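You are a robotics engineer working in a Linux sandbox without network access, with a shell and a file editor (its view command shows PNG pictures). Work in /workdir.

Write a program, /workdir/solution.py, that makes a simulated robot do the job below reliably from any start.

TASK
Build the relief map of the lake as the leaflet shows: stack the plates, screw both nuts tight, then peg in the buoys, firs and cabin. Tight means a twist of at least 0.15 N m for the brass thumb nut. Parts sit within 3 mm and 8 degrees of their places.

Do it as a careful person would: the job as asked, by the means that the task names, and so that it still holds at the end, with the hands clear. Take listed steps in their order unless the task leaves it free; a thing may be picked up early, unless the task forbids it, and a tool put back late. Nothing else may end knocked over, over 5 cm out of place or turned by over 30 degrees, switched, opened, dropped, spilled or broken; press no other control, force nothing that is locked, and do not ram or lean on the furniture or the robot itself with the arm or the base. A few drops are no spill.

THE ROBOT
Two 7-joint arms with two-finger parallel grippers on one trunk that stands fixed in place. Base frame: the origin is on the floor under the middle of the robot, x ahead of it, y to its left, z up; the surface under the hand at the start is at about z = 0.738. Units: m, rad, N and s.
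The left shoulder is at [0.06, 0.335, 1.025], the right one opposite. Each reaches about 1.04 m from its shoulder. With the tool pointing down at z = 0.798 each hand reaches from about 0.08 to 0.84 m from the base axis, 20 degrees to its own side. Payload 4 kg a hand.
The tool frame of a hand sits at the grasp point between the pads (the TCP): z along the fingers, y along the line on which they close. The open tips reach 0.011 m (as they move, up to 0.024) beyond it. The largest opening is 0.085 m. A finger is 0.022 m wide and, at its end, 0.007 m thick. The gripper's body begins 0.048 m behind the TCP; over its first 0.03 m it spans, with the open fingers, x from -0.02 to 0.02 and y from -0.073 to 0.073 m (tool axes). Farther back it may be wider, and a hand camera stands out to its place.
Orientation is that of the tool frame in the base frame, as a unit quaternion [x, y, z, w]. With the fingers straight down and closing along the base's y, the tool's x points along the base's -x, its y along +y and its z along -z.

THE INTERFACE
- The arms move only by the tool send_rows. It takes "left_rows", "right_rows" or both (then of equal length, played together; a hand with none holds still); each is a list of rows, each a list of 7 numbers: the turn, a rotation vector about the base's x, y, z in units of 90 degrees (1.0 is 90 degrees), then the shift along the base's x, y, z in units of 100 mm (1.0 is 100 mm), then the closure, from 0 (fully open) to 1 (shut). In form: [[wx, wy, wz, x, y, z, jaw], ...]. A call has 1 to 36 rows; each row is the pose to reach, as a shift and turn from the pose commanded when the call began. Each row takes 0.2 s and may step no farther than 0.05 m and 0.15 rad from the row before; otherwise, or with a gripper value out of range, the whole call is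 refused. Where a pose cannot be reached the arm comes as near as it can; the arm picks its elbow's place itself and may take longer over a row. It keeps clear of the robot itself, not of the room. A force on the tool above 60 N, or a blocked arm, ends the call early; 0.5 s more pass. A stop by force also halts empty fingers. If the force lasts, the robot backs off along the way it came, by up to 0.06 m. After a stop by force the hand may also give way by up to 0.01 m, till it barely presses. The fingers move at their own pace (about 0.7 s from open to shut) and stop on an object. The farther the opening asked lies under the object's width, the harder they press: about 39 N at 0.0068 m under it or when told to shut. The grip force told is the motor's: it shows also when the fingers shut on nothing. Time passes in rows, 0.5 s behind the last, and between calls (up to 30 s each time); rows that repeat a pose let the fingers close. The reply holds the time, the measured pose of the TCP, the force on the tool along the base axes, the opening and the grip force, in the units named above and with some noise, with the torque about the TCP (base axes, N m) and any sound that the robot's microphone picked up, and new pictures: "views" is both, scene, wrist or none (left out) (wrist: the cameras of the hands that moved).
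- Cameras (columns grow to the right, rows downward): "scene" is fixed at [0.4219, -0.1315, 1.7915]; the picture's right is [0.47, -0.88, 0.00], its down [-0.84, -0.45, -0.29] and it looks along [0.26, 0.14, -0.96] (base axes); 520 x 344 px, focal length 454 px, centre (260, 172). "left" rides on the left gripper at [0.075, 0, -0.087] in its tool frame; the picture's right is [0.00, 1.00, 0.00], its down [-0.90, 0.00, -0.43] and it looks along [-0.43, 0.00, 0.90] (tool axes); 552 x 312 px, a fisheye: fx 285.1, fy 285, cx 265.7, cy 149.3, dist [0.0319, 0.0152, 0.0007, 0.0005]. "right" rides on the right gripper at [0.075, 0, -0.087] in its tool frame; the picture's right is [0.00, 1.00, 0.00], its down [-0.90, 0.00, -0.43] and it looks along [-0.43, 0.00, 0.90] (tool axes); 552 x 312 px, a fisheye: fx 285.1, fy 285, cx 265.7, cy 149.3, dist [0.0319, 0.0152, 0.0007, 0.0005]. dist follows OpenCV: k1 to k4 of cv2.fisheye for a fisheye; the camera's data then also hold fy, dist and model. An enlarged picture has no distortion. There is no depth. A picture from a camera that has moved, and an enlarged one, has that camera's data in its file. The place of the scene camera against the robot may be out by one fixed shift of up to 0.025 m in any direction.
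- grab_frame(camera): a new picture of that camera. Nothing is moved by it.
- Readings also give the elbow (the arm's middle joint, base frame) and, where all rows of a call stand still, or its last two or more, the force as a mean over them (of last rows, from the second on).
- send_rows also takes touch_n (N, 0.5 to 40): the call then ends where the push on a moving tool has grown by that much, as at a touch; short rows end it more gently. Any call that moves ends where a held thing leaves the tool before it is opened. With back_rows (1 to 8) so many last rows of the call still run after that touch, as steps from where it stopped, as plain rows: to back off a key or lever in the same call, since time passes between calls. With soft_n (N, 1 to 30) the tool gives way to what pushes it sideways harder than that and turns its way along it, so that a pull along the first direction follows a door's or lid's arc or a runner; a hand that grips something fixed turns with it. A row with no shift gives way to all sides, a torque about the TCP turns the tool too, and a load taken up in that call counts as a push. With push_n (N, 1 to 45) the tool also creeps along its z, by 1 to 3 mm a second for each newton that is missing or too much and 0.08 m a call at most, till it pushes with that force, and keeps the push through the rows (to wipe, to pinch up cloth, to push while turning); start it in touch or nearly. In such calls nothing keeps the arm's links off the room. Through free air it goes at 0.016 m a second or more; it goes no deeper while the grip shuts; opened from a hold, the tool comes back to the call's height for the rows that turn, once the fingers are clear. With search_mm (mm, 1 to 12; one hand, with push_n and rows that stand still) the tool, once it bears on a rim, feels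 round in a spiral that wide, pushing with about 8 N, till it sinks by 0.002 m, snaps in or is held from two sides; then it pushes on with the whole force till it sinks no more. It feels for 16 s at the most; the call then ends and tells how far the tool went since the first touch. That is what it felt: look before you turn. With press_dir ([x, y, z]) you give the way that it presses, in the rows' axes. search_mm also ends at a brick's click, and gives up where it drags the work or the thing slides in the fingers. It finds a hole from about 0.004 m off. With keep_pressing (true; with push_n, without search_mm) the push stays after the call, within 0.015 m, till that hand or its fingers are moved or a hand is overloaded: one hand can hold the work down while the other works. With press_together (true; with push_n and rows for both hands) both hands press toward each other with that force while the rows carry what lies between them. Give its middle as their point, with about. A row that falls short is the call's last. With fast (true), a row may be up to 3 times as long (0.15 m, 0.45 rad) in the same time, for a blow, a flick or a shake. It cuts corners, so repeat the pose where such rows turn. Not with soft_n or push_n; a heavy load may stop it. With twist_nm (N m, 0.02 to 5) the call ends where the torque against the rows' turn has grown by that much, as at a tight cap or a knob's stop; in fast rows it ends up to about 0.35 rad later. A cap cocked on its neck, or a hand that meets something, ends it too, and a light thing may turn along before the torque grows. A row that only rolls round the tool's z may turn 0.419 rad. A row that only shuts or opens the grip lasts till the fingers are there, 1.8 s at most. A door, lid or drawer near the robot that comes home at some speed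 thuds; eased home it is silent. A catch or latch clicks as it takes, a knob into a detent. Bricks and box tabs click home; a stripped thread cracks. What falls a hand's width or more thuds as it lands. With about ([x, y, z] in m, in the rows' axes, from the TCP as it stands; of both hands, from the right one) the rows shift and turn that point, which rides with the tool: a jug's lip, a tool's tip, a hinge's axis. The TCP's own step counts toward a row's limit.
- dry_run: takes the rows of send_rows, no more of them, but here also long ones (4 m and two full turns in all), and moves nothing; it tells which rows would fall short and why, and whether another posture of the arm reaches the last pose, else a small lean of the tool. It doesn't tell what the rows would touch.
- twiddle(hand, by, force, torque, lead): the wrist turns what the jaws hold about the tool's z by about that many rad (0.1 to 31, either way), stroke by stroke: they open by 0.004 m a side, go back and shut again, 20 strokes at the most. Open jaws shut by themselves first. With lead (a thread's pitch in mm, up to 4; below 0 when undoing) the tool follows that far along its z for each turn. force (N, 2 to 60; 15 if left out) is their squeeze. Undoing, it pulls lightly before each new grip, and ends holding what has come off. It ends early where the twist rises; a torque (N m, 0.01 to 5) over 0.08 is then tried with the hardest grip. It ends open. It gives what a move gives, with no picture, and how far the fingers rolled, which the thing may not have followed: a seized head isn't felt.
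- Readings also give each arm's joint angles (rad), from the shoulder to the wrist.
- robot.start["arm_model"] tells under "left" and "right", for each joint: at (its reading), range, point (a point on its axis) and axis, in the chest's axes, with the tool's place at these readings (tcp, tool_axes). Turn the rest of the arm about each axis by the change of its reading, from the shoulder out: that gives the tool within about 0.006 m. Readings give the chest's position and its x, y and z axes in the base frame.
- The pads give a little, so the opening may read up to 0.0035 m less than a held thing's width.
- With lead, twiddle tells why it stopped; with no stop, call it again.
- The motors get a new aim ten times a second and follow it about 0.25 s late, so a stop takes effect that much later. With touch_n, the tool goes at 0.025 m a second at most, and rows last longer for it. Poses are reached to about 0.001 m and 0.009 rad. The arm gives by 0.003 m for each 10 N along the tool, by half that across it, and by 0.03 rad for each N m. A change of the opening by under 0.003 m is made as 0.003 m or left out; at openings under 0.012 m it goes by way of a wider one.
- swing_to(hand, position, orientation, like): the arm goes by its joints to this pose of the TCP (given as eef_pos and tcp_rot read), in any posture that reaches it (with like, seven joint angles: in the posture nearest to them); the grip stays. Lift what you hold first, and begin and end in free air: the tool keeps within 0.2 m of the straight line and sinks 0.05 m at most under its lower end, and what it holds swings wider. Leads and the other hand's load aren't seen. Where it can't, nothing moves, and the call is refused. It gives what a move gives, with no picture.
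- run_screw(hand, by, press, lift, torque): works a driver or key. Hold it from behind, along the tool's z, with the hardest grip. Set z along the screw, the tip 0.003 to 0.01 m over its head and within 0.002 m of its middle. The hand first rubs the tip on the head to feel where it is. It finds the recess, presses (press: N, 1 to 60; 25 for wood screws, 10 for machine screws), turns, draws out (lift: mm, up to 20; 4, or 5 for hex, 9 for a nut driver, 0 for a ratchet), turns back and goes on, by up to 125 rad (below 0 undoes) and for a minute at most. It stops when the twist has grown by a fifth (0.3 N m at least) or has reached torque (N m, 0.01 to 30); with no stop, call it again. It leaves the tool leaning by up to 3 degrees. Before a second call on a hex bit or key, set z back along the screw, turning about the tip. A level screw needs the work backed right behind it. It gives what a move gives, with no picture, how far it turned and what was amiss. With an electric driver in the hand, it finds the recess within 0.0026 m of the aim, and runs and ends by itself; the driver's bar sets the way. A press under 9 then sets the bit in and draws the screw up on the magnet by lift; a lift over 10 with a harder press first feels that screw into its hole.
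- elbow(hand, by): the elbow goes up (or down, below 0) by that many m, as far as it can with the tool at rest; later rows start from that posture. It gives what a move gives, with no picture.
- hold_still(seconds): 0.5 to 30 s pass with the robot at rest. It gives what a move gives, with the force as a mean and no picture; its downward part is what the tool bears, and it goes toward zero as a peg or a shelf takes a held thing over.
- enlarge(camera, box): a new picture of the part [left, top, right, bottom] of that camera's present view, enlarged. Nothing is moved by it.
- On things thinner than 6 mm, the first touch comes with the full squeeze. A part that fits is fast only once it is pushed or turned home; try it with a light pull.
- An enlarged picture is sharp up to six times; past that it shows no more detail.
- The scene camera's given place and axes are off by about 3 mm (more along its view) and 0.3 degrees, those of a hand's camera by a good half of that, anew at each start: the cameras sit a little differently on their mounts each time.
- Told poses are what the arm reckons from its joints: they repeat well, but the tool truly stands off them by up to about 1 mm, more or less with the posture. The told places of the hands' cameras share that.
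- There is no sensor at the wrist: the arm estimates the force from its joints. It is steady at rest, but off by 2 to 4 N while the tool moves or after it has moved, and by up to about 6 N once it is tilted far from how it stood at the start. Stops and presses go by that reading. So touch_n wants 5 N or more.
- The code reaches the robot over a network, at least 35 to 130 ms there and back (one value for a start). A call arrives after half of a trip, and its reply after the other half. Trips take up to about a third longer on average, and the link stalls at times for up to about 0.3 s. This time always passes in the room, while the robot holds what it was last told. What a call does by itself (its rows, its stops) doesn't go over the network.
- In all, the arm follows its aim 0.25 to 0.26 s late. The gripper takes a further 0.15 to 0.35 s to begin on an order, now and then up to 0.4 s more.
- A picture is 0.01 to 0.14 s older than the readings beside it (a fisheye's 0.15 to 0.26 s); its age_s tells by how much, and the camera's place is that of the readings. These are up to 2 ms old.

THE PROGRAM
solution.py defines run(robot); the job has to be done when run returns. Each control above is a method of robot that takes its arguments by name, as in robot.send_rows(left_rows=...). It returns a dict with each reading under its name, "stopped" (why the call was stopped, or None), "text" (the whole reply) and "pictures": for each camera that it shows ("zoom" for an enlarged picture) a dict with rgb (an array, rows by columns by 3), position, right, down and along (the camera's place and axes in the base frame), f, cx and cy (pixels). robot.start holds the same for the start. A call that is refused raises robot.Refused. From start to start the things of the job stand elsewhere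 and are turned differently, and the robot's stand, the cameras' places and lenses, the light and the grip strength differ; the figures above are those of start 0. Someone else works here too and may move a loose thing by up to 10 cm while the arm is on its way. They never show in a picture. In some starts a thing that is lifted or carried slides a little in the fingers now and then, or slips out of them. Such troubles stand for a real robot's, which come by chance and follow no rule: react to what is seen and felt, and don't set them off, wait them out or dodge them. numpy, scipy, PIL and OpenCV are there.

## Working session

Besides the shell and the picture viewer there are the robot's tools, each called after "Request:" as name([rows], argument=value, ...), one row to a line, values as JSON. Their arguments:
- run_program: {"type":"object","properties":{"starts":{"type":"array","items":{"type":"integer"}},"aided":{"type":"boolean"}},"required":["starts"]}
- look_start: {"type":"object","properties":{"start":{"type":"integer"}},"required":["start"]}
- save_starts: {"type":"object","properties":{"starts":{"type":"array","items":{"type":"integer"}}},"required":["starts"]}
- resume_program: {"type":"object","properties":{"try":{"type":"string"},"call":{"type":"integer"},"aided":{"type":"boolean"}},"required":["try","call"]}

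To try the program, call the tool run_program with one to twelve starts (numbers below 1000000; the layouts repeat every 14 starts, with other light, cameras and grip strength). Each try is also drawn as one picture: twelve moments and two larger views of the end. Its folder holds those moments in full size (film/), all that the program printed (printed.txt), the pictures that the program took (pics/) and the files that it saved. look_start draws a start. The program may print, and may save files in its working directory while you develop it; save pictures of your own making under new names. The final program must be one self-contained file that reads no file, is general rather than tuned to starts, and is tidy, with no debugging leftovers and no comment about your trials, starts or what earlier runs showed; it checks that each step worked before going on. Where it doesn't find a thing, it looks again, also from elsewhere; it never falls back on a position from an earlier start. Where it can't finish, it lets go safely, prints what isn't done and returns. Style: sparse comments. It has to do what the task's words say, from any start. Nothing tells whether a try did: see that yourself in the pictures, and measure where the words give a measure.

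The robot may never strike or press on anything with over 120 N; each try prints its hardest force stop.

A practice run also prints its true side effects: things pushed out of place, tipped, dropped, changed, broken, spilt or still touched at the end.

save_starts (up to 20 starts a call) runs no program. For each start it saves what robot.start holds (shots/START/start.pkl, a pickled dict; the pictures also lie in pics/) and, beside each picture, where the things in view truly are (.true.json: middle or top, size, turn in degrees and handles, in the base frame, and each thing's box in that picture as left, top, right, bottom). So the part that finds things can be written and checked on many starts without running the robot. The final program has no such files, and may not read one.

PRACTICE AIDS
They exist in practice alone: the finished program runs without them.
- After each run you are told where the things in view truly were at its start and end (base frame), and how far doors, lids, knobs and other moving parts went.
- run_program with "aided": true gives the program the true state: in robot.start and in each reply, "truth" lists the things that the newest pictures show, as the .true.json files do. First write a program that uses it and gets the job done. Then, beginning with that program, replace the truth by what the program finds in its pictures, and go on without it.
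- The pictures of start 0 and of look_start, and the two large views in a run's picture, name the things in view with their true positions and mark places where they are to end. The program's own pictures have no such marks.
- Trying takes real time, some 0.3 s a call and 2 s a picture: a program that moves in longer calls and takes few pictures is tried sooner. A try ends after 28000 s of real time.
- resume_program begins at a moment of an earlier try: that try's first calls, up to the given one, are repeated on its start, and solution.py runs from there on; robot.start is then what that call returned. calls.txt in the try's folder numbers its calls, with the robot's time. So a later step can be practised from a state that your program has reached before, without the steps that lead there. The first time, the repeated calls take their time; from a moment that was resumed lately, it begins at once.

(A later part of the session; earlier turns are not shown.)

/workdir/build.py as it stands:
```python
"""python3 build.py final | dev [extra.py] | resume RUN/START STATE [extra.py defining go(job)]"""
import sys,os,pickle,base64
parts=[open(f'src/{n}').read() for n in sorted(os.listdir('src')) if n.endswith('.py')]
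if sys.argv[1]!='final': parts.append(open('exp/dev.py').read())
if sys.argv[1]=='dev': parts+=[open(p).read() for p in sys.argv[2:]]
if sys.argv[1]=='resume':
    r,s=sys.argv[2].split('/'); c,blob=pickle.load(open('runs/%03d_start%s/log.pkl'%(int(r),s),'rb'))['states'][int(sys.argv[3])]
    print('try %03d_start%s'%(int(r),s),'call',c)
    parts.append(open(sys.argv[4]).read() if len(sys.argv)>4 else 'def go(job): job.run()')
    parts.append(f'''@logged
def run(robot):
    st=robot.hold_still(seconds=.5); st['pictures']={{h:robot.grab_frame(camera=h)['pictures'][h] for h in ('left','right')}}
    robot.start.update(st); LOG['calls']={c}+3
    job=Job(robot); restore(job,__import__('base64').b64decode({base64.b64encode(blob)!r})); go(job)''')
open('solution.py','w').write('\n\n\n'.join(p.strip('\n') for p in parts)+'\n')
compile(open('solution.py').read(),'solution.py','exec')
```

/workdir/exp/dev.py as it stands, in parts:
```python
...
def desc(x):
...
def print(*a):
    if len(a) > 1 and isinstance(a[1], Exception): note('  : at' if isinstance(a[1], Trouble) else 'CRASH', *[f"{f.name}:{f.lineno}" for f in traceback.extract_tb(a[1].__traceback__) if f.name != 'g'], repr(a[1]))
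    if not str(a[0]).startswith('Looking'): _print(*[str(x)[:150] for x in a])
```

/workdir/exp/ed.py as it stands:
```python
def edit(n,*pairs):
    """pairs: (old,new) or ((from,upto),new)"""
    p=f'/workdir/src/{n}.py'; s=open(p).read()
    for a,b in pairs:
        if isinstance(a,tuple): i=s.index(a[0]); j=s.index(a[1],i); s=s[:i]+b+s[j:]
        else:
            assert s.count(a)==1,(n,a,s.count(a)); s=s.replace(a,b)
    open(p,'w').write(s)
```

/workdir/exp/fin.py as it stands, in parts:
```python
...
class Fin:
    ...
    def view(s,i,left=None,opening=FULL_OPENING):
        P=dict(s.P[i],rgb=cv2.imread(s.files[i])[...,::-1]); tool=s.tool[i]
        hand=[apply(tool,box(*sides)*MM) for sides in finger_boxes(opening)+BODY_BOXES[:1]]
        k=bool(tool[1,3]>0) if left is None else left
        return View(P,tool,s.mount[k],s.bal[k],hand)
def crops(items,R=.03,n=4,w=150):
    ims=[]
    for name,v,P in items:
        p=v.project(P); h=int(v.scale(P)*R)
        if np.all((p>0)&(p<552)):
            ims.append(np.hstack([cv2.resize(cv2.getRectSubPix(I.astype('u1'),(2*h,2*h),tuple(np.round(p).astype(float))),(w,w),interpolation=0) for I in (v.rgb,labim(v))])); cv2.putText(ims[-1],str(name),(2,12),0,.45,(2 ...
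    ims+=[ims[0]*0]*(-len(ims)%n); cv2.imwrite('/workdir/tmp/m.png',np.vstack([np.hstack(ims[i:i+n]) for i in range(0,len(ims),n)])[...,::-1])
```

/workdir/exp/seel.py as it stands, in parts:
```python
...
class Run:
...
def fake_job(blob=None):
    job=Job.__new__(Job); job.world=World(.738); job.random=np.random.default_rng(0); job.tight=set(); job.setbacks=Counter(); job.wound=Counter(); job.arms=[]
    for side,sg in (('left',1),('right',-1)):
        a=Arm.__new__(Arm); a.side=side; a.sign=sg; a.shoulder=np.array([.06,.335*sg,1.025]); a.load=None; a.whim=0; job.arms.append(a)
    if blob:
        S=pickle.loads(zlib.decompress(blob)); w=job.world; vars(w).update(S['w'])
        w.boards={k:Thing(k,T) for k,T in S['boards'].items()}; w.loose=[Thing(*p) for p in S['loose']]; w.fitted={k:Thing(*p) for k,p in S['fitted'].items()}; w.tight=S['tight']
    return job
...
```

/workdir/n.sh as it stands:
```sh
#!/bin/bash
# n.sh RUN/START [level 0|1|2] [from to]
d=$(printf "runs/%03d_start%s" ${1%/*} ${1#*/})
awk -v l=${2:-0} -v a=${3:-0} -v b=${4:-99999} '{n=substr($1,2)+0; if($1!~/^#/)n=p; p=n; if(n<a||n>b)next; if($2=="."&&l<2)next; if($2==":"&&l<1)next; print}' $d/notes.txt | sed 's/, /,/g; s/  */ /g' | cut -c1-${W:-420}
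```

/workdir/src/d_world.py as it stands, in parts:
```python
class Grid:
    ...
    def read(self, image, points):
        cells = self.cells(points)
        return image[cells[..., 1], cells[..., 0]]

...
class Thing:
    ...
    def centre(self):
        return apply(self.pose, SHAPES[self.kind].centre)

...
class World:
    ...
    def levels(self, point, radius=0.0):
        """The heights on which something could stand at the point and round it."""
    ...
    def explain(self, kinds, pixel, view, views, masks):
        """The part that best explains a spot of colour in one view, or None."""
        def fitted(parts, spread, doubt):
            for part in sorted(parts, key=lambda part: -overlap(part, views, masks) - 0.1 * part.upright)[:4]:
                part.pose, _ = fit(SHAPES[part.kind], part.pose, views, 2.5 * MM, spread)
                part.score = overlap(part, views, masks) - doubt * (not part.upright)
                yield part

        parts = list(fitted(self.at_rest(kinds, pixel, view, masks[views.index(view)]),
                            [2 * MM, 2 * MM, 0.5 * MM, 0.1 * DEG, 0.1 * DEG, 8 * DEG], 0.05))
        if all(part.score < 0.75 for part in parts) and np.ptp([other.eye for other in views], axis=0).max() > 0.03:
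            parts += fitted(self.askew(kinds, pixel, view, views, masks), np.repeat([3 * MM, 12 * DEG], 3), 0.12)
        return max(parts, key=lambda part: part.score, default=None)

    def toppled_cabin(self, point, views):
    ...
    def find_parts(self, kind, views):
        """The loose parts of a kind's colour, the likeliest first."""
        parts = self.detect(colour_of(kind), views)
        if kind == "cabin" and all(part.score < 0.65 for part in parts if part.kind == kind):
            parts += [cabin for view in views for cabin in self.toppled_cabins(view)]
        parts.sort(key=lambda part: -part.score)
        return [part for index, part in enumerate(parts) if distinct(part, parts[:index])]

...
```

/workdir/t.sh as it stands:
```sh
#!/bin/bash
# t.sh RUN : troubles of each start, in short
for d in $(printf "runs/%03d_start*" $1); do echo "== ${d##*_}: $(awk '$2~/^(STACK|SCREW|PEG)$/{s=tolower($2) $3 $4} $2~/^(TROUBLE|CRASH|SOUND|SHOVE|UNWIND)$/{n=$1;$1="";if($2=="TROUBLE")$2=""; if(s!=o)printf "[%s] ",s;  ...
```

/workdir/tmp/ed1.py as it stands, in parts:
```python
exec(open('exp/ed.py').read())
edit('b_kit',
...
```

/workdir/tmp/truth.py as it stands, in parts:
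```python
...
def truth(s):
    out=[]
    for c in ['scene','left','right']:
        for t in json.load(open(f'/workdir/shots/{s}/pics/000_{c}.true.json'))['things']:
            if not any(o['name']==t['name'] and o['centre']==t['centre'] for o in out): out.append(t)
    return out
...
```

Request:
run_program(starts=[118,119,120,121,122,123])

```text
start 118: the program ran to its end; ended at 1880 s after 1088 calls; force stops 0; side effects: relief cabin9 on the floor; picture: runs/045_start118/film.png
truly, at the start (base frame, m): purple contour plate middle [0.773, 0.389, 0.739], turned -87.0 degrees; blue contour plate middle [0.565, -0.111, 0.739], turned -89.0 degrees; teal contour plate middle [0.556, 0.382, 0.739], turned -87.0 degrees; green contour plate middle [0.735, -0.117, 0.739], turned -87.0 degrees; red buoy peg middle [0.601, 0.473, 0.761], turned 18.0 degrees; red buoy peg middle [0.766, 0.257, 0.753], turned -115.0 degrees; yellow buoy peg middle [0.74, 0.006, 0.753], turned -58.0 degrees; yellow buoy peg middle [0.393, 0.254, 0.753], turned 37.0 degrees; white buoy peg middle [0.709, -0.292, 0.753], turned -178.0 degrees; white buoy peg middle [0.662, 0.418, 0.753], turned 147.0 degrees; little fir middle [0.82, 0.033, 0.755], turned -69.0 degrees; little fir middle [0.455, -0.201, 0.742], turned 116.0 degrees; little fir middle [0.623, -0.244, 0.755], turned 88.0 degrees; little cabin middle [0.751, 0.47, 0.757], turned 166.0 degrees; brass thumb nut middle [0.845, -0.176, 0.742], turned 101.0 degrees; brass thumb nut middle [0.712, -0.334, 0.742], turned 112.0 degrees
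truly, at the end (base frame, m): purple contour plate middle [0.773, 0.389, 0.739], turned -87.0 degrees; blue contour plate middle [0.565, -0.111, 0.739], turned -89.0 degrees; teal contour plate middle [0.556, 0.382, 0.739], turned -87.0 degrees; green contour plate middle [0.735, -0.117, 0.739], turned -87.0 degrees; red buoy peg middle [0.601, 0.473, 0.761], turned 18.0 degrees; red buoy peg middle [0.766, 0.257, 0.753], turned -115.0 degrees; yellow buoy peg middle [0.74, 0.006, 0.753], turned -58.0 degrees; yellow buoy peg middle [0.393, 0.254, 0.753], turned 37.0 degrees; white buoy peg middle [0.709, -0.292, 0.753], turned -178.0 degrees; white buoy peg middle [0.662, 0.418, 0.753], turned 147.0 degrees; little fir middle [0.82, 0.033, 0.755], turned -69.0 degrees; little fir middle [0.455, -0.201, 0.742], turned 116.0 degrees; little fir middle [0.623, -0.244, 0.755], turned 88.0 degrees; little cabin middle [0.472, -1.811, 0.004], turned 80.0 degrees; brass thumb nut middle [0.845, -0.176, 0.742], turned 101.0 degrees; brass thumb nut middle [0.712, -0.334, 0.742], turned 112.0 degrees

start 119: the program ran to its end; ended at 1212 s after 790 calls; force stops 0; side effects: none; picture: runs/045_start119/film.png
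truly, at the start (base frame, m): purple contour plate middle [0.763, 0.337, 0.738], turned -87.0 degrees; blue contour plate middle [0.569, -0.178, 0.738], turned -88.0 degrees; teal contour plate middle [0.597, 0.315, 0.738], turned -86.0 degrees; green contour plate middle [0.76, -0.185, 0.738], turned -87.0 degrees; red buoy peg middle [0.607, -0.159, 0.759], turned 41.0 degrees; red buoy peg middle [0.597, 0.3, 0.751], turned -143.0 degrees; yellow buoy peg middle [0.504, 0.166, 0.751], turned -7.0 degrees; yellow buoy peg middle [0.655, -0.053, 0.751], turned 89.0 degrees; white buoy peg middle [0.662, 0.084, 0.751], turned 34.0 degrees; white buoy peg middle [0.547, -0.119, 0.759], turned -15.0 degrees; little fir middle [0.821, 0.278, 0.761], turned -11.0 degrees; little fir middle [0.452, -0.133, 0.753], turned -1.0 degrees; little fir middle [0.419, 0.041, 0.753], turned -46.0 degrees; little cabin middle [0.509, 0.124, 0.748], turned -163.0 degrees; brass thumb nut middle [0.882, -0.229, 0.741], turned 104.0 degrees; brass thumb nut middle [0.62, -0.316, 0.741], turned -17.0 degrees
truly, at the end (base frame, m): purple contour plate middle [0.763, 0.337, 0.738], turned -87.0 degrees; blue contour plate middle [0.569, -0.178, 0.738], turned -88.0 degrees; teal contour plate middle [0.597, 0.315, 0.738], turned -86.0 degrees; green contour plate middle [0.76, -0.185, 0.738], turned -87.0 degrees; red buoy peg middle [0.607, -0.159, 0.759], turned 41.0 degrees; red buoy peg middle [0.597, 0.3, 0.751], turned -143.0 degrees; yellow buoy peg middle [0.504, 0.166, 0.751], turned -7.0 degrees; yellow buoy peg middle [0.655, -0.053, 0.751], turned 89.0 degrees; white buoy peg middle [0.662, 0.084, 0.751], turned 34.0 degrees; white buoy peg middle [0.547, -0.119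, 0.759], turned -15.0 degrees; little fir middle [0.821, 0.278, 0.761], turned -11.0 degrees; little fir middle [0.452, -0.133, 0.753], turned -1.0 degrees; little fir middle [0.419, 0.041, 0.753], turned -46.0 degrees; little cabin middle [0.6, 0.479, 0.748], turned 105.0 degrees; brass thumb nut middle [0.882, -0.229, 0.741], turned 104.0 degrees; brass thumb nut middle [0.62, -0.316, 0.741], turned -17.0 degrees

start 120: the program ran to its end; ended at 1027 s after 633 calls; force stops 0; side effects: none; picture: runs/045_start120/film.png
truly, at the start (base frame, m): purple contour plate middle [0.761, 0.3, 0.735], turned -95.0 degrees; blue contour plate middle [0.558, -0.206, 0.735], turned 81.0 degrees; teal contour plate middle [0.499, 0.336, 0.735], turned -151.0 degrees; green contour plate middle [0.743, -0.207, 0.735], turned -88.0 degrees; red buoy peg middle [0.812, 0.284, 0.756], turned -107.0 degrees; red buoy peg middle [0.69, 0.175, 0.748], turned 9.0 degrees; yellow buoy peg middle [0.822, 0.227, 0.756], turned -146.0 degrees; yellow buoy peg middle [0.584, 0.189, 0.748], turned 55.0 degrees; white buoy peg middle [0.756, -0.207, 0.748], turned 125.0 degrees; white buoy peg middle [0.469, 0.195, 0.748], turned -18.0 degrees; little fir middle [0.594, -0.077, 0.75], turned -17.0 degrees; little fir middle [0.598, -0.19, 0.758], turned 120.0 degrees; little fir middle [0.666, 0.284, 0.75], turned -104.0 degrees; little cabin middle [0.398, -0.04, 0.745], turned 92.0 degrees; brass thumb nut middle [0.612, -0.344, 0.738], turned -110.0 degrees; brass thumb nut middle [0.686, -0.404, 0.738], turned -119.0 degrees
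truly, at the end (base frame, m): purple contour plate middle [0.761, 0.3, 0.735], turned -95.0 degrees; blue contour plate middle [0.558, -0.206, 0.735], turned 81.0 degrees; teal contour plate middle [0.499, 0.336, 0.735], turned -151.0 degrees; green contour plate middle [0.743, -0.207, 0.735], turned -88.0 degrees; red buoy peg middle [0.812, 0.284, 0.756], turned -107.0 degrees; red buoy peg middle [0.69, 0.175, 0.748], turned 9.0 degrees; yellow buoy peg middle [0.822, 0.227, 0.756], turned -146.0 degrees; yellow buoy peg middle [0.584, 0.189, 0.748], turned 55.0 degrees; white buoy peg middle [0.756, -0.207, 0.748], turned 125.0 degrees; white buoy peg middle [0.469, 0.195, 0.748], turned -18.0 degrees; little fir middle [0.594, -0.077, 0.75], turned -17.0 degrees; little fir middle [0.598, -0.19, 0.758], turned 120.0 degrees; little fir middle [0.666, 0.284, 0.75], turned -104.0 degrees; little cabin middle [0.629, 0.481, 0.745], turned 105.0 degrees; brass thumb nut middle [0.612, -0.344, 0.738], turned -110.0 degrees; brass thumb nut middle [0.686, -0.404, 0.738], turned -119.0 degrees

start 121: the program ran to its end; ended at 1287 s after 756 calls; force stops 0; side effects: none; picture: runs/045_start121/film.png
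truly, at the start (base frame, m): purple contour plate middle [0.75, 0.392, 0.748], turned -88.0 degrees; blue contour plate middle [0.568, -0.187, 0.748], turned -103.0 degrees; teal contour plate middle [0.479, 0.311, 0.748], turned -169.0 degrees; green contour plate middle [0.76, -0.122, 0.748], turned -88.0 degrees; red buoy peg middle [0.577, -0.138, 0.77], turned -105.0 degrees; red buoy peg middle [0.634, 0.049, 0.762], turned 172.0 degrees; yellow buoy peg middle [0.445, 0.149, 0.762], turned -25.0 degrees; yellow buoy peg middle [0.695, 0.297, 0.77], turned 14.0 degrees; white buoy peg middle [0.609, -0.187, 0.77], turned -79.0 degrees; white buoy peg middle [0.519, 0.378, 0.77], turned 157.0 degrees; little fir middle [0.538, 0.307, 0.772], turned 120.0 degrees; little fir middle [0.498, 0.175, 0.764], turned 20.0 degrees; little fir middle [0.753, -0.086, 0.764], turned 46.0 degrees; little cabin middle [0.56, -0.038, 0.758], turned 174.0 degrees; brass thumb nut middle [0.814, -0.258, 0.751], turned 122.0 degrees; brass thumb nut middle [0.506, -0.348, 0.751], turned -33.0 degrees
truly, at the end (base frame, m): purple contour plate middle [0.75, 0.392, 0.748], turned -88.0 degrees; blue contour plate middle [0.568, -0.187, 0.748], turned -103.0 degrees; teal contour plate middle [0.479, 0.311, 0.748], turned -169.0 degrees; green contour plate middle [0.76, -0.122, 0.748], turned -88.0 degrees; red buoy peg middle [0.577, -0.138, 0.77], turned -105.0 degrees; red buoy peg middle [0.634, 0.049, 0.762], turned 172.0 degrees; yellow buoy peg middle [0.445, 0.149, 0.762], turned -25.0 degrees; yellow buoy peg middle [0.695, 0.297, 0.77], turned 14.0 degrees; white buoy peg middle [0.609, -0.187, 0.77], turned -79.0 degrees; white buoy peg middle [0.519, 0.378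, 0.77], turned 157.0 degrees; little fir middle [0.538, 0.307, 0.772], turned 120.0 degrees; little fir middle [0.498, 0.175, 0.764], turned 20.0 degrees; little fir middle [0.753, -0.086, 0.764], turned 46.0 degrees; little cabin middle [0.328, 0.181, 0.758], turned -120.0 degrees; brass thumb nut middle [0.814, -0.258, 0.751], turned 122.0 degrees; brass thumb nut middle [0.506, -0.348, 0.751], turned -33.0 degrees

start 122: the program ran to its end; ended at 1161 s after 725 calls; force stops 0; side effects: none; picture: runs/045_start122/film.png
truly, at the start (base frame, m): purple contour plate middle [0.786, 0.292, 0.752], turned -88.0 degrees; blue contour plate middle [0.572, -0.25, 0.752], turned -93.0 degrees; teal contour plate middle [0.585, 0.283, 0.752], turned -116.0 degrees; green contour plate middle [0.787, -0.286, 0.752], turned -175.0 degrees; red buoy peg middle [0.795, 0.377, 0.773], turned -16.0 degrees; red buoy peg middle [0.851, 0.047, 0.765], turned 127.0 degrees; yellow buoy peg middle [0.685, 0.256, 0.765], turned -35.0 degrees; yellow buoy peg middle [0.616, 0.259, 0.773], turned 60.0 degrees; white buoy peg middle [0.65, -0.057, 0.765], turned -148.0 degrees; white buoy peg middle [0.46, 0.245, 0.765], turned -169.0 degrees; little fir middle [0.67, 0.303, 0.775], turned 90.0 degrees; little fir middle [0.604, -0.345, 0.775], turned 180.0 degrees; little fir middle [0.464, 0.101, 0.767], turned 156.0 degrees; little cabin middle [0.661, -0.192, 0.759], turned 170.0 degrees; brass thumb nut middle [0.689, -0.453, 0.755], turned 113.0 degrees; brass thumb nut middle [0.555, -0.396, 0.755], turned -102.0 degrees
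truly, at the end (base frame, m): purple contour plate middle [0.786, 0.292, 0.752], turned -88.0 degrees; blue contour plate middle [0.572, -0.25, 0.752], turned -93.0 degrees; teal contour plate middle [0.585, 0.283, 0.752], turned -116.0 degrees; green contour plate middle [0.787, -0.286, 0.752], turned -175.0 degrees; red buoy peg middle [0.795, 0.377, 0.773], turned -16.0 degrees; red buoy peg middle [0.851, 0.047, 0.765], turned 127.0 degrees; yellow buoy peg middle [0.685, 0.256, 0.765], turned -35.0 degrees; yellow buoy peg middle [0.616, 0.259, 0.773], turned 60.0 degrees; white buoy peg middle [0.65, -0.057, 0.765], turned -148.0 degrees; white buoy peg middle [0.475, 0.285, 0.754], turned -66.0 degrees; little fir middle [0.67, 0.303, 0.775], turned 90.0 degrees; little fir middle [0.604, -0.345, 0.775], turned 180.0 degrees; little fir middle [0.464, 0.101, 0.767], turned 156.0 degrees; little cabin middle [0.45, -0.18, 0.761], turned 150.0 degrees; brass thumb nut middle [0.689, -0.453, 0.755], turned 113.0 degrees; brass thumb nut middle [0.555, -0.396, 0.755], turned -102.0 degrees

start 123: the program ran to its end; ended at 1205 s after 759 calls; force stops 0; side effects: none; picture: runs/045_start123/film.png
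truly, at the start (base frame, m): purple contour plate middle [0.741, 0.312, 0.735], turned -100.0 degrees; blue contour plate middle [0.571, -0.248, 0.735], turned -89.0 degrees; teal contour plate middle [0.492, 0.258, 0.735], turned -166.0 degrees; green contour plate middle [0.732, -0.241, 0.735], turned -90.0 degrees; red buoy peg middle [0.611, -0.122, 0.737], turned -1.0 degrees; red buoy peg middle [0.503, 0.096, 0.748], turned 152.0 degrees; yellow buoy peg middle [0.621, -0.103, 0.748], turned 102.0 degrees; yellow buoy peg middle [0.605, -0.28, 0.756], turned 56.0 degrees; white buoy peg middle [0.478, 0.054, 0.748], turned -4.0 degrees; white buoy peg middle [0.578, 0.314, 0.756], turned -63.0 degrees; little fir middle [0.69, 0.275, 0.758], turned -138.0 degrees; little fir middle [0.732, -0.26, 0.738], turned 127.0 degrees; little fir middle [0.716, -0.105, 0.75], turned -149.0 degrees; little cabin middle [0.561, 0.165, 0.745], turned -119.0 degrees; brass thumb nut middle [0.442, -0.324, 0.738], turned -14.0 degrees; brass thumb nut middle [0.743, -0.489, 0.738], turned -58.0 degrees
truly, at the end (base frame, m): purple contour plate middle [0.741, 0.312, 0.735], turned -100.0 degrees; blue contour plate middle [0.571, -0.248, 0.735], turned -89.0 degrees; teal contour plate middle [0.492, 0.258, 0.735], turned -166.0 degrees; green contour plate middle [0.732, -0.241, 0.735], turned -90.0 degrees; red buoy peg middle [0.611, -0.122, 0.737], turned -1.0 degrees; red buoy peg middle [0.503, 0.096, 0.748], turned 152.0 degrees; yellow buoy peg middle [0.621, -0.103, 0.748], turned 102.0 degrees; yellow buoy peg middle [0.605, -0.28, 0.756], turned 56.0 degrees; white buoy peg middle [0.478, 0.054, 0.748], turned -4.0 degrees; white buoy peg middle [0.578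, 0.314, 0.756], turned -63.0 degrees; little fir middle [0.69, 0.275, 0.758], turned -138.0 degrees; little fir middle [0.732, -0.26, 0.738], turned 127.0 degrees; little fir middle [0.716, -0.105, 0.75], turned -149.0 degrees; little cabin middle [0.63, 0.48, 0.745], turned 15.0 degrees; brass thumb nut middle [0.36, 0.18, 0.738], turned 31.0 degrees; brass thumb nut middle [0.743, -0.489, 0.738], turned -58.0 degrees
```

```bash
cd /workdir; ./t.sh 45 | sed 's/seen cabin@//g; s/==MESSED cabin//g' | cut -c1-1200; grep -h CRASH runs/045*/notes.txt | head
```

```text
== start118: #46  drop; #77 [264, 130, 744]tilt86 0.80; #130 [419, 1, 737] 0.75; #146  drop; #176 [365, -30, 746]tilt86 0.66; #229 [360, 181, 736] 0.89; #275  up; #306 [316, -392, 743]tilt86 0.45; #388 [590, -477, 743]tilt86 0.84; #416 UNWIND; #455 [720, -390, 736] 0.92; #471  drop; #501 [661, -350, 743]tilt86 0.85; #555 [391, -240, 736] 0.91; #570  drop; #571 SOUND {'heard': 'thud, thud'}; #656 UNSEEN; #742"; #828"; #914"; #1000"; #1086"; 
== start119: #75  drop; #133 [289, -529, 757]tilt144 0.77; #148 right hand did not arrive: stopped in row 14 (right hand): h; #206 [606, -358, 742]tilt86 0.83; #259 [416, -330, 735] 0.91; #274 right hand did not arrive: stopped in row 7 (right hand): he; #274 MESS FAILED cabin drop Trouble('the right hand did not arrive: stopp; #274  drop; #304 [495, -485, 746]tilt86 0.69; #382 [358, -180, 735] 0.90; #429  up; #460 [324, 158, 757]tilt144 0.49; #537 [599, 478, 735] 0.93; #553  drop; #583 [345, 164, 745]tilt86 0.85; #636 [388, -210, 735] 0.91; #653 SOUND {'heard': 'thud'}; #653  drop; #711 [391, 411, 756]tilt144 0.50; #788 [599, 480, 734] 0.95; 
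== start120: #46  drop; #76 [459, -189, 753]tilt144 0.67; #152 [449, 90, 732] 0.85; #168  drop; #198 [399, 433, 742]tilt86 0.47; #277 [568, 240, 731] 0.93; #323  up; #354 [358, 187, 752]tilt144 0.41; #431 [388, -211, 731] 0.90; #448  drop; #478 [340, 420, 738]tilt86 0.81; #532 [388, -211, 731] 0.91; #548  drop; #578 [526, 135, 752]tilt86 0.56; #631 [627, 481, 731] 0.92; 
== start121: #46  drop; #76 [372, -148, 755]tilt86 0.86; #129 [631, -451, 745] 0.93; #145  drop; #175 [425, -472, 755]tilt86 0.47; #212 cabin has moved; #243 [489, 92, 755]tilt86 0.66; #296 [481, -62, 744] 0.85; #299 UNWIND; #355  up; #386 [352, -445, 766]tilt144 0.51; #403 cabin has slipped; #440 [469, -13, 767]tilt144 0.58; #491 UNWIND; #530 [692, -361, 745] 0.93; #546  drop; #576 [324, -355, 753]tilt86 0.55; #654 [392, -181, 745] 0.92; #670  drop; #700 [510, 429, 752]tilt86 0.68; #754 [329, 180, 745] 0.91; 
== start122: #45 SOUND {'heard': 'thud'}; #45  drop; #75 [415, 298, 771]tilt144 0.51; #151 [364, -180, 749] 0.94; #167  drop; #197 [536, 121, 755]tilt86 0.77; #284 [479, 449, 748] 0.91; #351  up; #382 [331, 21, 769]tilt144 0.51; #458 [359, 150, 747] 0.92; #475  drop; #505 [703, -487, 759]tilt86 0.70; #581 [631, -421, 748] 0.95; #597 SOUND {'heard': 'thud'}; #597  drop; #627 [454, -192, 758]tilt86 0.67; #640 right arm was stopped: stopped in row 8 (right hand): held t; #670 [461, -160, 759]tilt86 0.69; #723 [452, -180, 748] 0.93; 
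== start123: #46  drop; #76 [680, 108, 754]tilt141 0.69; #82 cabin part is not where it was; #112 [467, 27, 740]tilt86 0.65; #166 [690, -419, 732] 0.91; #181 right hand did not arrive: stopped in row 11 (right hand): h; #181 MESS FAILED cabin drop Trouble('the right hand did not arrive: stopp; #181  drop; #211 [703, -291, 747]tilt86 0.83; #226 UNWIND; #277 [417, -239, 731] 0.91; #346  up; #377 [363, -320, 753]tilt144 0.62; #415 right hand did not arrive: stopped in row 23 (right hand): h; #445 [564, -509, 738]tilt86 0.85; #499 [389, 120, 731] 0.93; #515  drop; #545 [422, -344, 741]tilt86 0.73; #622 [630, -451, 731] 0.94; #625 UNWIND; #648  drop; #678 [324, -418, 742]tilt86 0.62; #757 [630, 480, 731] 0.94; 
```

```bash
cd /workdir && cat > tmp/l.py <<'E'
exec(open('/workdir/exp/fin.py').read())
R=Run('45/123'); w=fake_job([b for cc,b in R.L['states'] if cc==76][0]).world
P=[p for p in w.loose if p.kind=='cabin'][0].centre; print(P,[desc(b) for b in w.boards.values()])
V=[(f'{i}#{x[2]}',R.view(i),P) for i,x in enumerate(R.L['views']) if 48<=x[2]<=82]
crops(V,n=4,w=150)
w.loose=[p for p in w.loose if p.kind!='cabin']
print([f'{desc(p)} {p.score:.2f}' for p in w.find_parts('cabin',[v for _,v,_ in V[:12]])])
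E
python3 tmp/l.py
```

```text
[0.68015309 0.11867007 0.74117379] ['purple@[740, 312, 732]', 'blue@[571, -247, 732]', 'teal@[492, 258, 732]', 'green@[732, -240, 732]', 'base@[739, 27, 734]', 'rack@[575, 24, 732]', 'leaflet@[891, 13, 737]']
['red@[502, 97, 732] 0.87', 'red@[611, -125, 732] 0.75', 'cabin@[680, 108, 754]tilt141 0.69', 'cabin@[467, 27, 740]tilt86 0.66']
```

View /workdir/tmp/m.png

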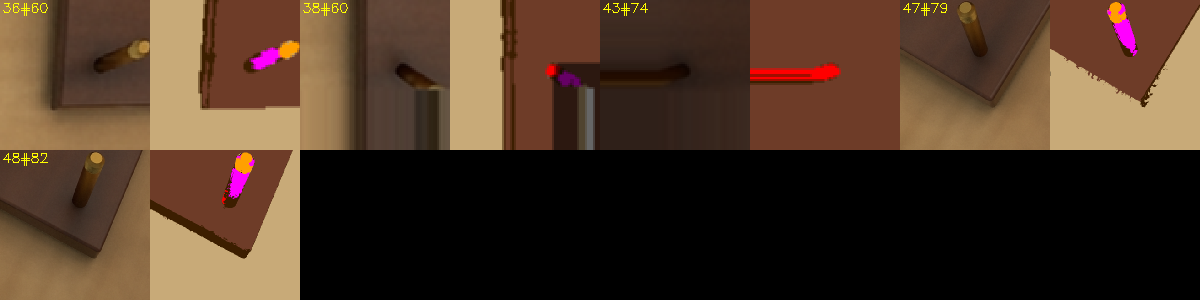

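```bash
cd /workdir && python3 - <<'E'
exec(open('exp/ed.py').read())
edit('d_world',('''        return max(parts, key=lambda part: part.score, default=None)
''','''        unburied = [part for part in parts if part.centre[2] > self.levels(part.centre, 0.004).min()]
        return max(unburied, key=lambda part: part.score, default=None)
'''))
E
python3 tmp/l.py | tail -1; cat exp/sv.py | head -30
```

```text
['red@[502, 97, 732] 0.87', 'red@[611, -125, 732] 0.75', 'cabin@[467, 27, 740]tilt86 0.66', 'cabin@[687, 97, 746] 0.54']
"""sv.py RUN/START ... : redo first survey offline (first 12 views), compare with truth"""
exec(open('/workdir/exp/seel.py').read())
sys.path.insert(0,'/workdir/tmp'); from truth import truth
for a in sys.argv[1:]:
    r=Run(a); c,_=r.L['states'][1]
    pad={i for f in r.L['fits'] if f[0]=='pads' for i in f[3]}
    ids=[i for i,v in enumerate(r.L['views']) if v[2]<=c and i not in pad and i+1 not in pad][:int(os.environ.get('N',12))]
    w=World(.738); t=time.process_time(); lost=w.update([r.view(i) for i in ids])
    T=[t_ for t_ in truth(int(a.split('/')[1])%14) if 'plate' not in t_['name']]
    err=[min(np.linalg.norm(p.centre[:2]-t_['centre'][:2]) for t_ in T if p.kind in t_['name'])/MM for p in w.loose]
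    print(a,len(ids),f'{time.process_time()-t:.0f}s',__import__('resource').getrusage(0).ru_maxrss//1024,'MB',lost,' '.join(f"{p.kind[0]}{'' if p.upright else 'L'}{p.score:.2f}/{e:.0f}" for p,e in zip(w.loose,err)))
```

```bash
cd /workdir && (python3 exp/sv.py 44/112 44/113 44/114 44/115 44/116 44/117 > tmp/o1 2>&1 & python3 exp/sv.py 45/118 45/119 45/120 45/121 45/122 45/123 > tmp/o2 2>&1; wait); cat tmp/o1 tmp/o2; python3 build.py final; python3 - <<'E'
import ast,collections
s=open('/workdir/solution.py').read(); t=ast.parse(s)
used=collections.Counter(n.id for n in ast.walk(t) if isinstance(n,ast.Name) and isinstance(n.ctx,ast.Load))+collections.Counter(n.attr for n in ast.walk(t) if isinstance(n,ast.Attribute) and isinstance(n.ctx,ast.Load))
d={n.name for n in ast.walk(t) if isinstance(n,(ast.FunctionDef,ast.ClassDef))}|{n.id for n in ast.walk(t) if isinstance(n,ast.Name) and isinstance(n.ctx,ast.Store)}|{a.asname or a.name for n in ast.walk(t) if isinstance(n,(ast.Import,ast.ImportFrom)) for a in n.names}|{n.arg for n in ast.walk(t) if isinstance(n,ast.arg)}
import builtins
print('unused',[x for x in d if not used[x]]); print('undefined',{n.id for n in ast.walk(t) if isinstance(n,ast.Name) and isinstance(n.ctx,ast.Load)}-d-set(dir(builtins)))
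print(len(s.splitlines()),max(map(len,s.splitlines())))
E
cp -r src src_run46; cp solution.py tmp/solution_run46.py
```

```text
44/112 12 9s 272 MB [] w0.90/2 wL0.73/4 c0.94/1 r0.87/1 r0.84/1 y0.87/1 y0.86/1 f0.92/1 f0.85/1 f0.84/2 n0.84/1 n0.83/1
44/113 12 9s 283 MB [] w0.90/0 wL0.83/4 c0.90/0 r0.82/1 rL0.79/4 y0.91/2 yL0.78/3 f0.84/1 f0.82/1 f0.78/0 n0.84/2 n0.83/1
44/114 12 9s 283 MB [] w0.92/2 w0.88/1 c0.90/1 r0.90/2 r0.86/0 y0.90/2 y0.83/1 f0.91/1 f0.90/2 fL0.83/4 n0.88/1 n0.77/1
44/115 12 10s 283 MB [] w0.90/1 w0.89/1 c0.85/2 r0.84/1 r0.84/1 y0.89/1 y0.80/1 f0.91/1 f0.90/2 f0.89/1 n0.81/1 n0.78/1
44/116 12 8s 287 MB ['leaflet'] w0.90/1 w0.90/2 c0.91/1 r0.86/0 r0.82/0 y0.90/1 y0.81/1 f0.91/1 f0.83/2 f0.81/1 n0.84/1 n0.83/1
44/117 12 10s 287 MB [] w0.91/0 w0.83/2 c0.91/0 r0.82/1 r0.82/0 y0.86/2 y0.85/2 f0.92/0 f0.90/2 f0.86/0 n0.85/1 n0.82/2
45/118 12 10s 265 MB [] w0.87/1 w0.86/1 c0.91/1 r0.82/0 r0.79/0 y0.80/427 y0.80/1 f0.80/1 f0.78/2 fL0.70/4 n0.79/2 n0.75/1
45/119 12 9s 274 MB ['nut'] w0.89/1 w0.88/1 c0.93/0 r0.84/1 r0.77/1 y0.83/0 y0.78/0 f0.89/1 f0.80/1 f0.78/1 n0.82/1
45/120 12 10s 276 MB [] w0.87/3 w0.86/1 c0.89/1 r0.88/2 r0.82/1 y0.89/1 y0.76/2 f0.94/2 f0.83/2 f0.76/2 n0.85/2 n0.83/2
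45/121 12 9s 277 MB [] w0.87/1 w0.87/0 c0.94/2 r0.89/1 r0.82/1 y0.83/1 y0.80/1 f0.88/1 f0.85/1 f0.84/1 n0.80/1 n0.77/2
45/122 12 9s 277 MB [] w0.86/1 w0.75/2 r0.87/1 r0.77/2 cL0.57/6 y0.82/1 y0.72/0 f0.94/1 f0.90/1 f0.84/1 n0.85/1 n0.81/2
45/123 12 10s 277 MB [] w0.91/1 w0.90/0 c0.93/1 r0.86/1 r0.75/2 y0.88/0 y0.84/1 f0.94/1 f0.88/0 fL0.83/5 n0.89/1 n0.79/1
unused ['__init__', '_']
undefined {'trouble', 'refusal'}
2293 133
```

```bash
cd /workdir && for r in 44 45; do ./n.sh $r/118 0 0 80 | W=2000 cat >/dev/null; grep ' world' runs/0${r}_start118/notes.txt | head -3 | grep -o 'yellow@[^]]*][a-z0-9]*' | tr '\n' ' '; echo; done; cat tmp/truth.py | head -20; python3 - <<'E'
import sys; sys.path.insert(0,'/workdir/tmp'); from truth import truth
print([(t['name'],t['centre']) for t in truth(118%14) if 'yellow' in t['name']])
E
```

```text
yellow@[740, 6, 736] yellow@[393, 254, 736] yellow@[740, 6, 735] yellow@[393, 255, 735] yellow@[740, 7, 735] yellow@[393, 255, 735] 
yellow@[740, 5, 737] yellow@[393, 255, 737] yellow@[740, 5, 737] yellow@[394, 254, 737] yellow@[740, 5, 737] yellow@[393, 255, 737] 
import json,numpy as np
def truth(s):
    out=[]
    for c in ['scene','left','right']:
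        for t in json.load(open(f'/workdir/shots/{s}/pics/000_{c}.true.json'))['things']:
            if not any(o['name']==t['name'] and o['centre']==t['centre'] for o in out): out.append(t)
    return out
if __name__=='__main__':
  for s in range(14):
    T=truth(s)
    print('---',s,len(T))
    print('; '.join(f"{t['name'].replace(' contour plate','P').replace(' buoy peg','').replace('little ','').replace('brass thumb ','')} {t['centre'][0]:.3f},{t['centre'][1]:.3f},{t['foot_top_z'][0]:.3f}"+(f" y{t['yaw']:.0f}" if 'plate' in t['name'] or 'cabin' in t['name'] else '')+(f" TILT{t['tilt']}" if t['tilt'] else '') for t in T))
[('yellow buoy peg', [0.393, 0.254, 0.763])]
```

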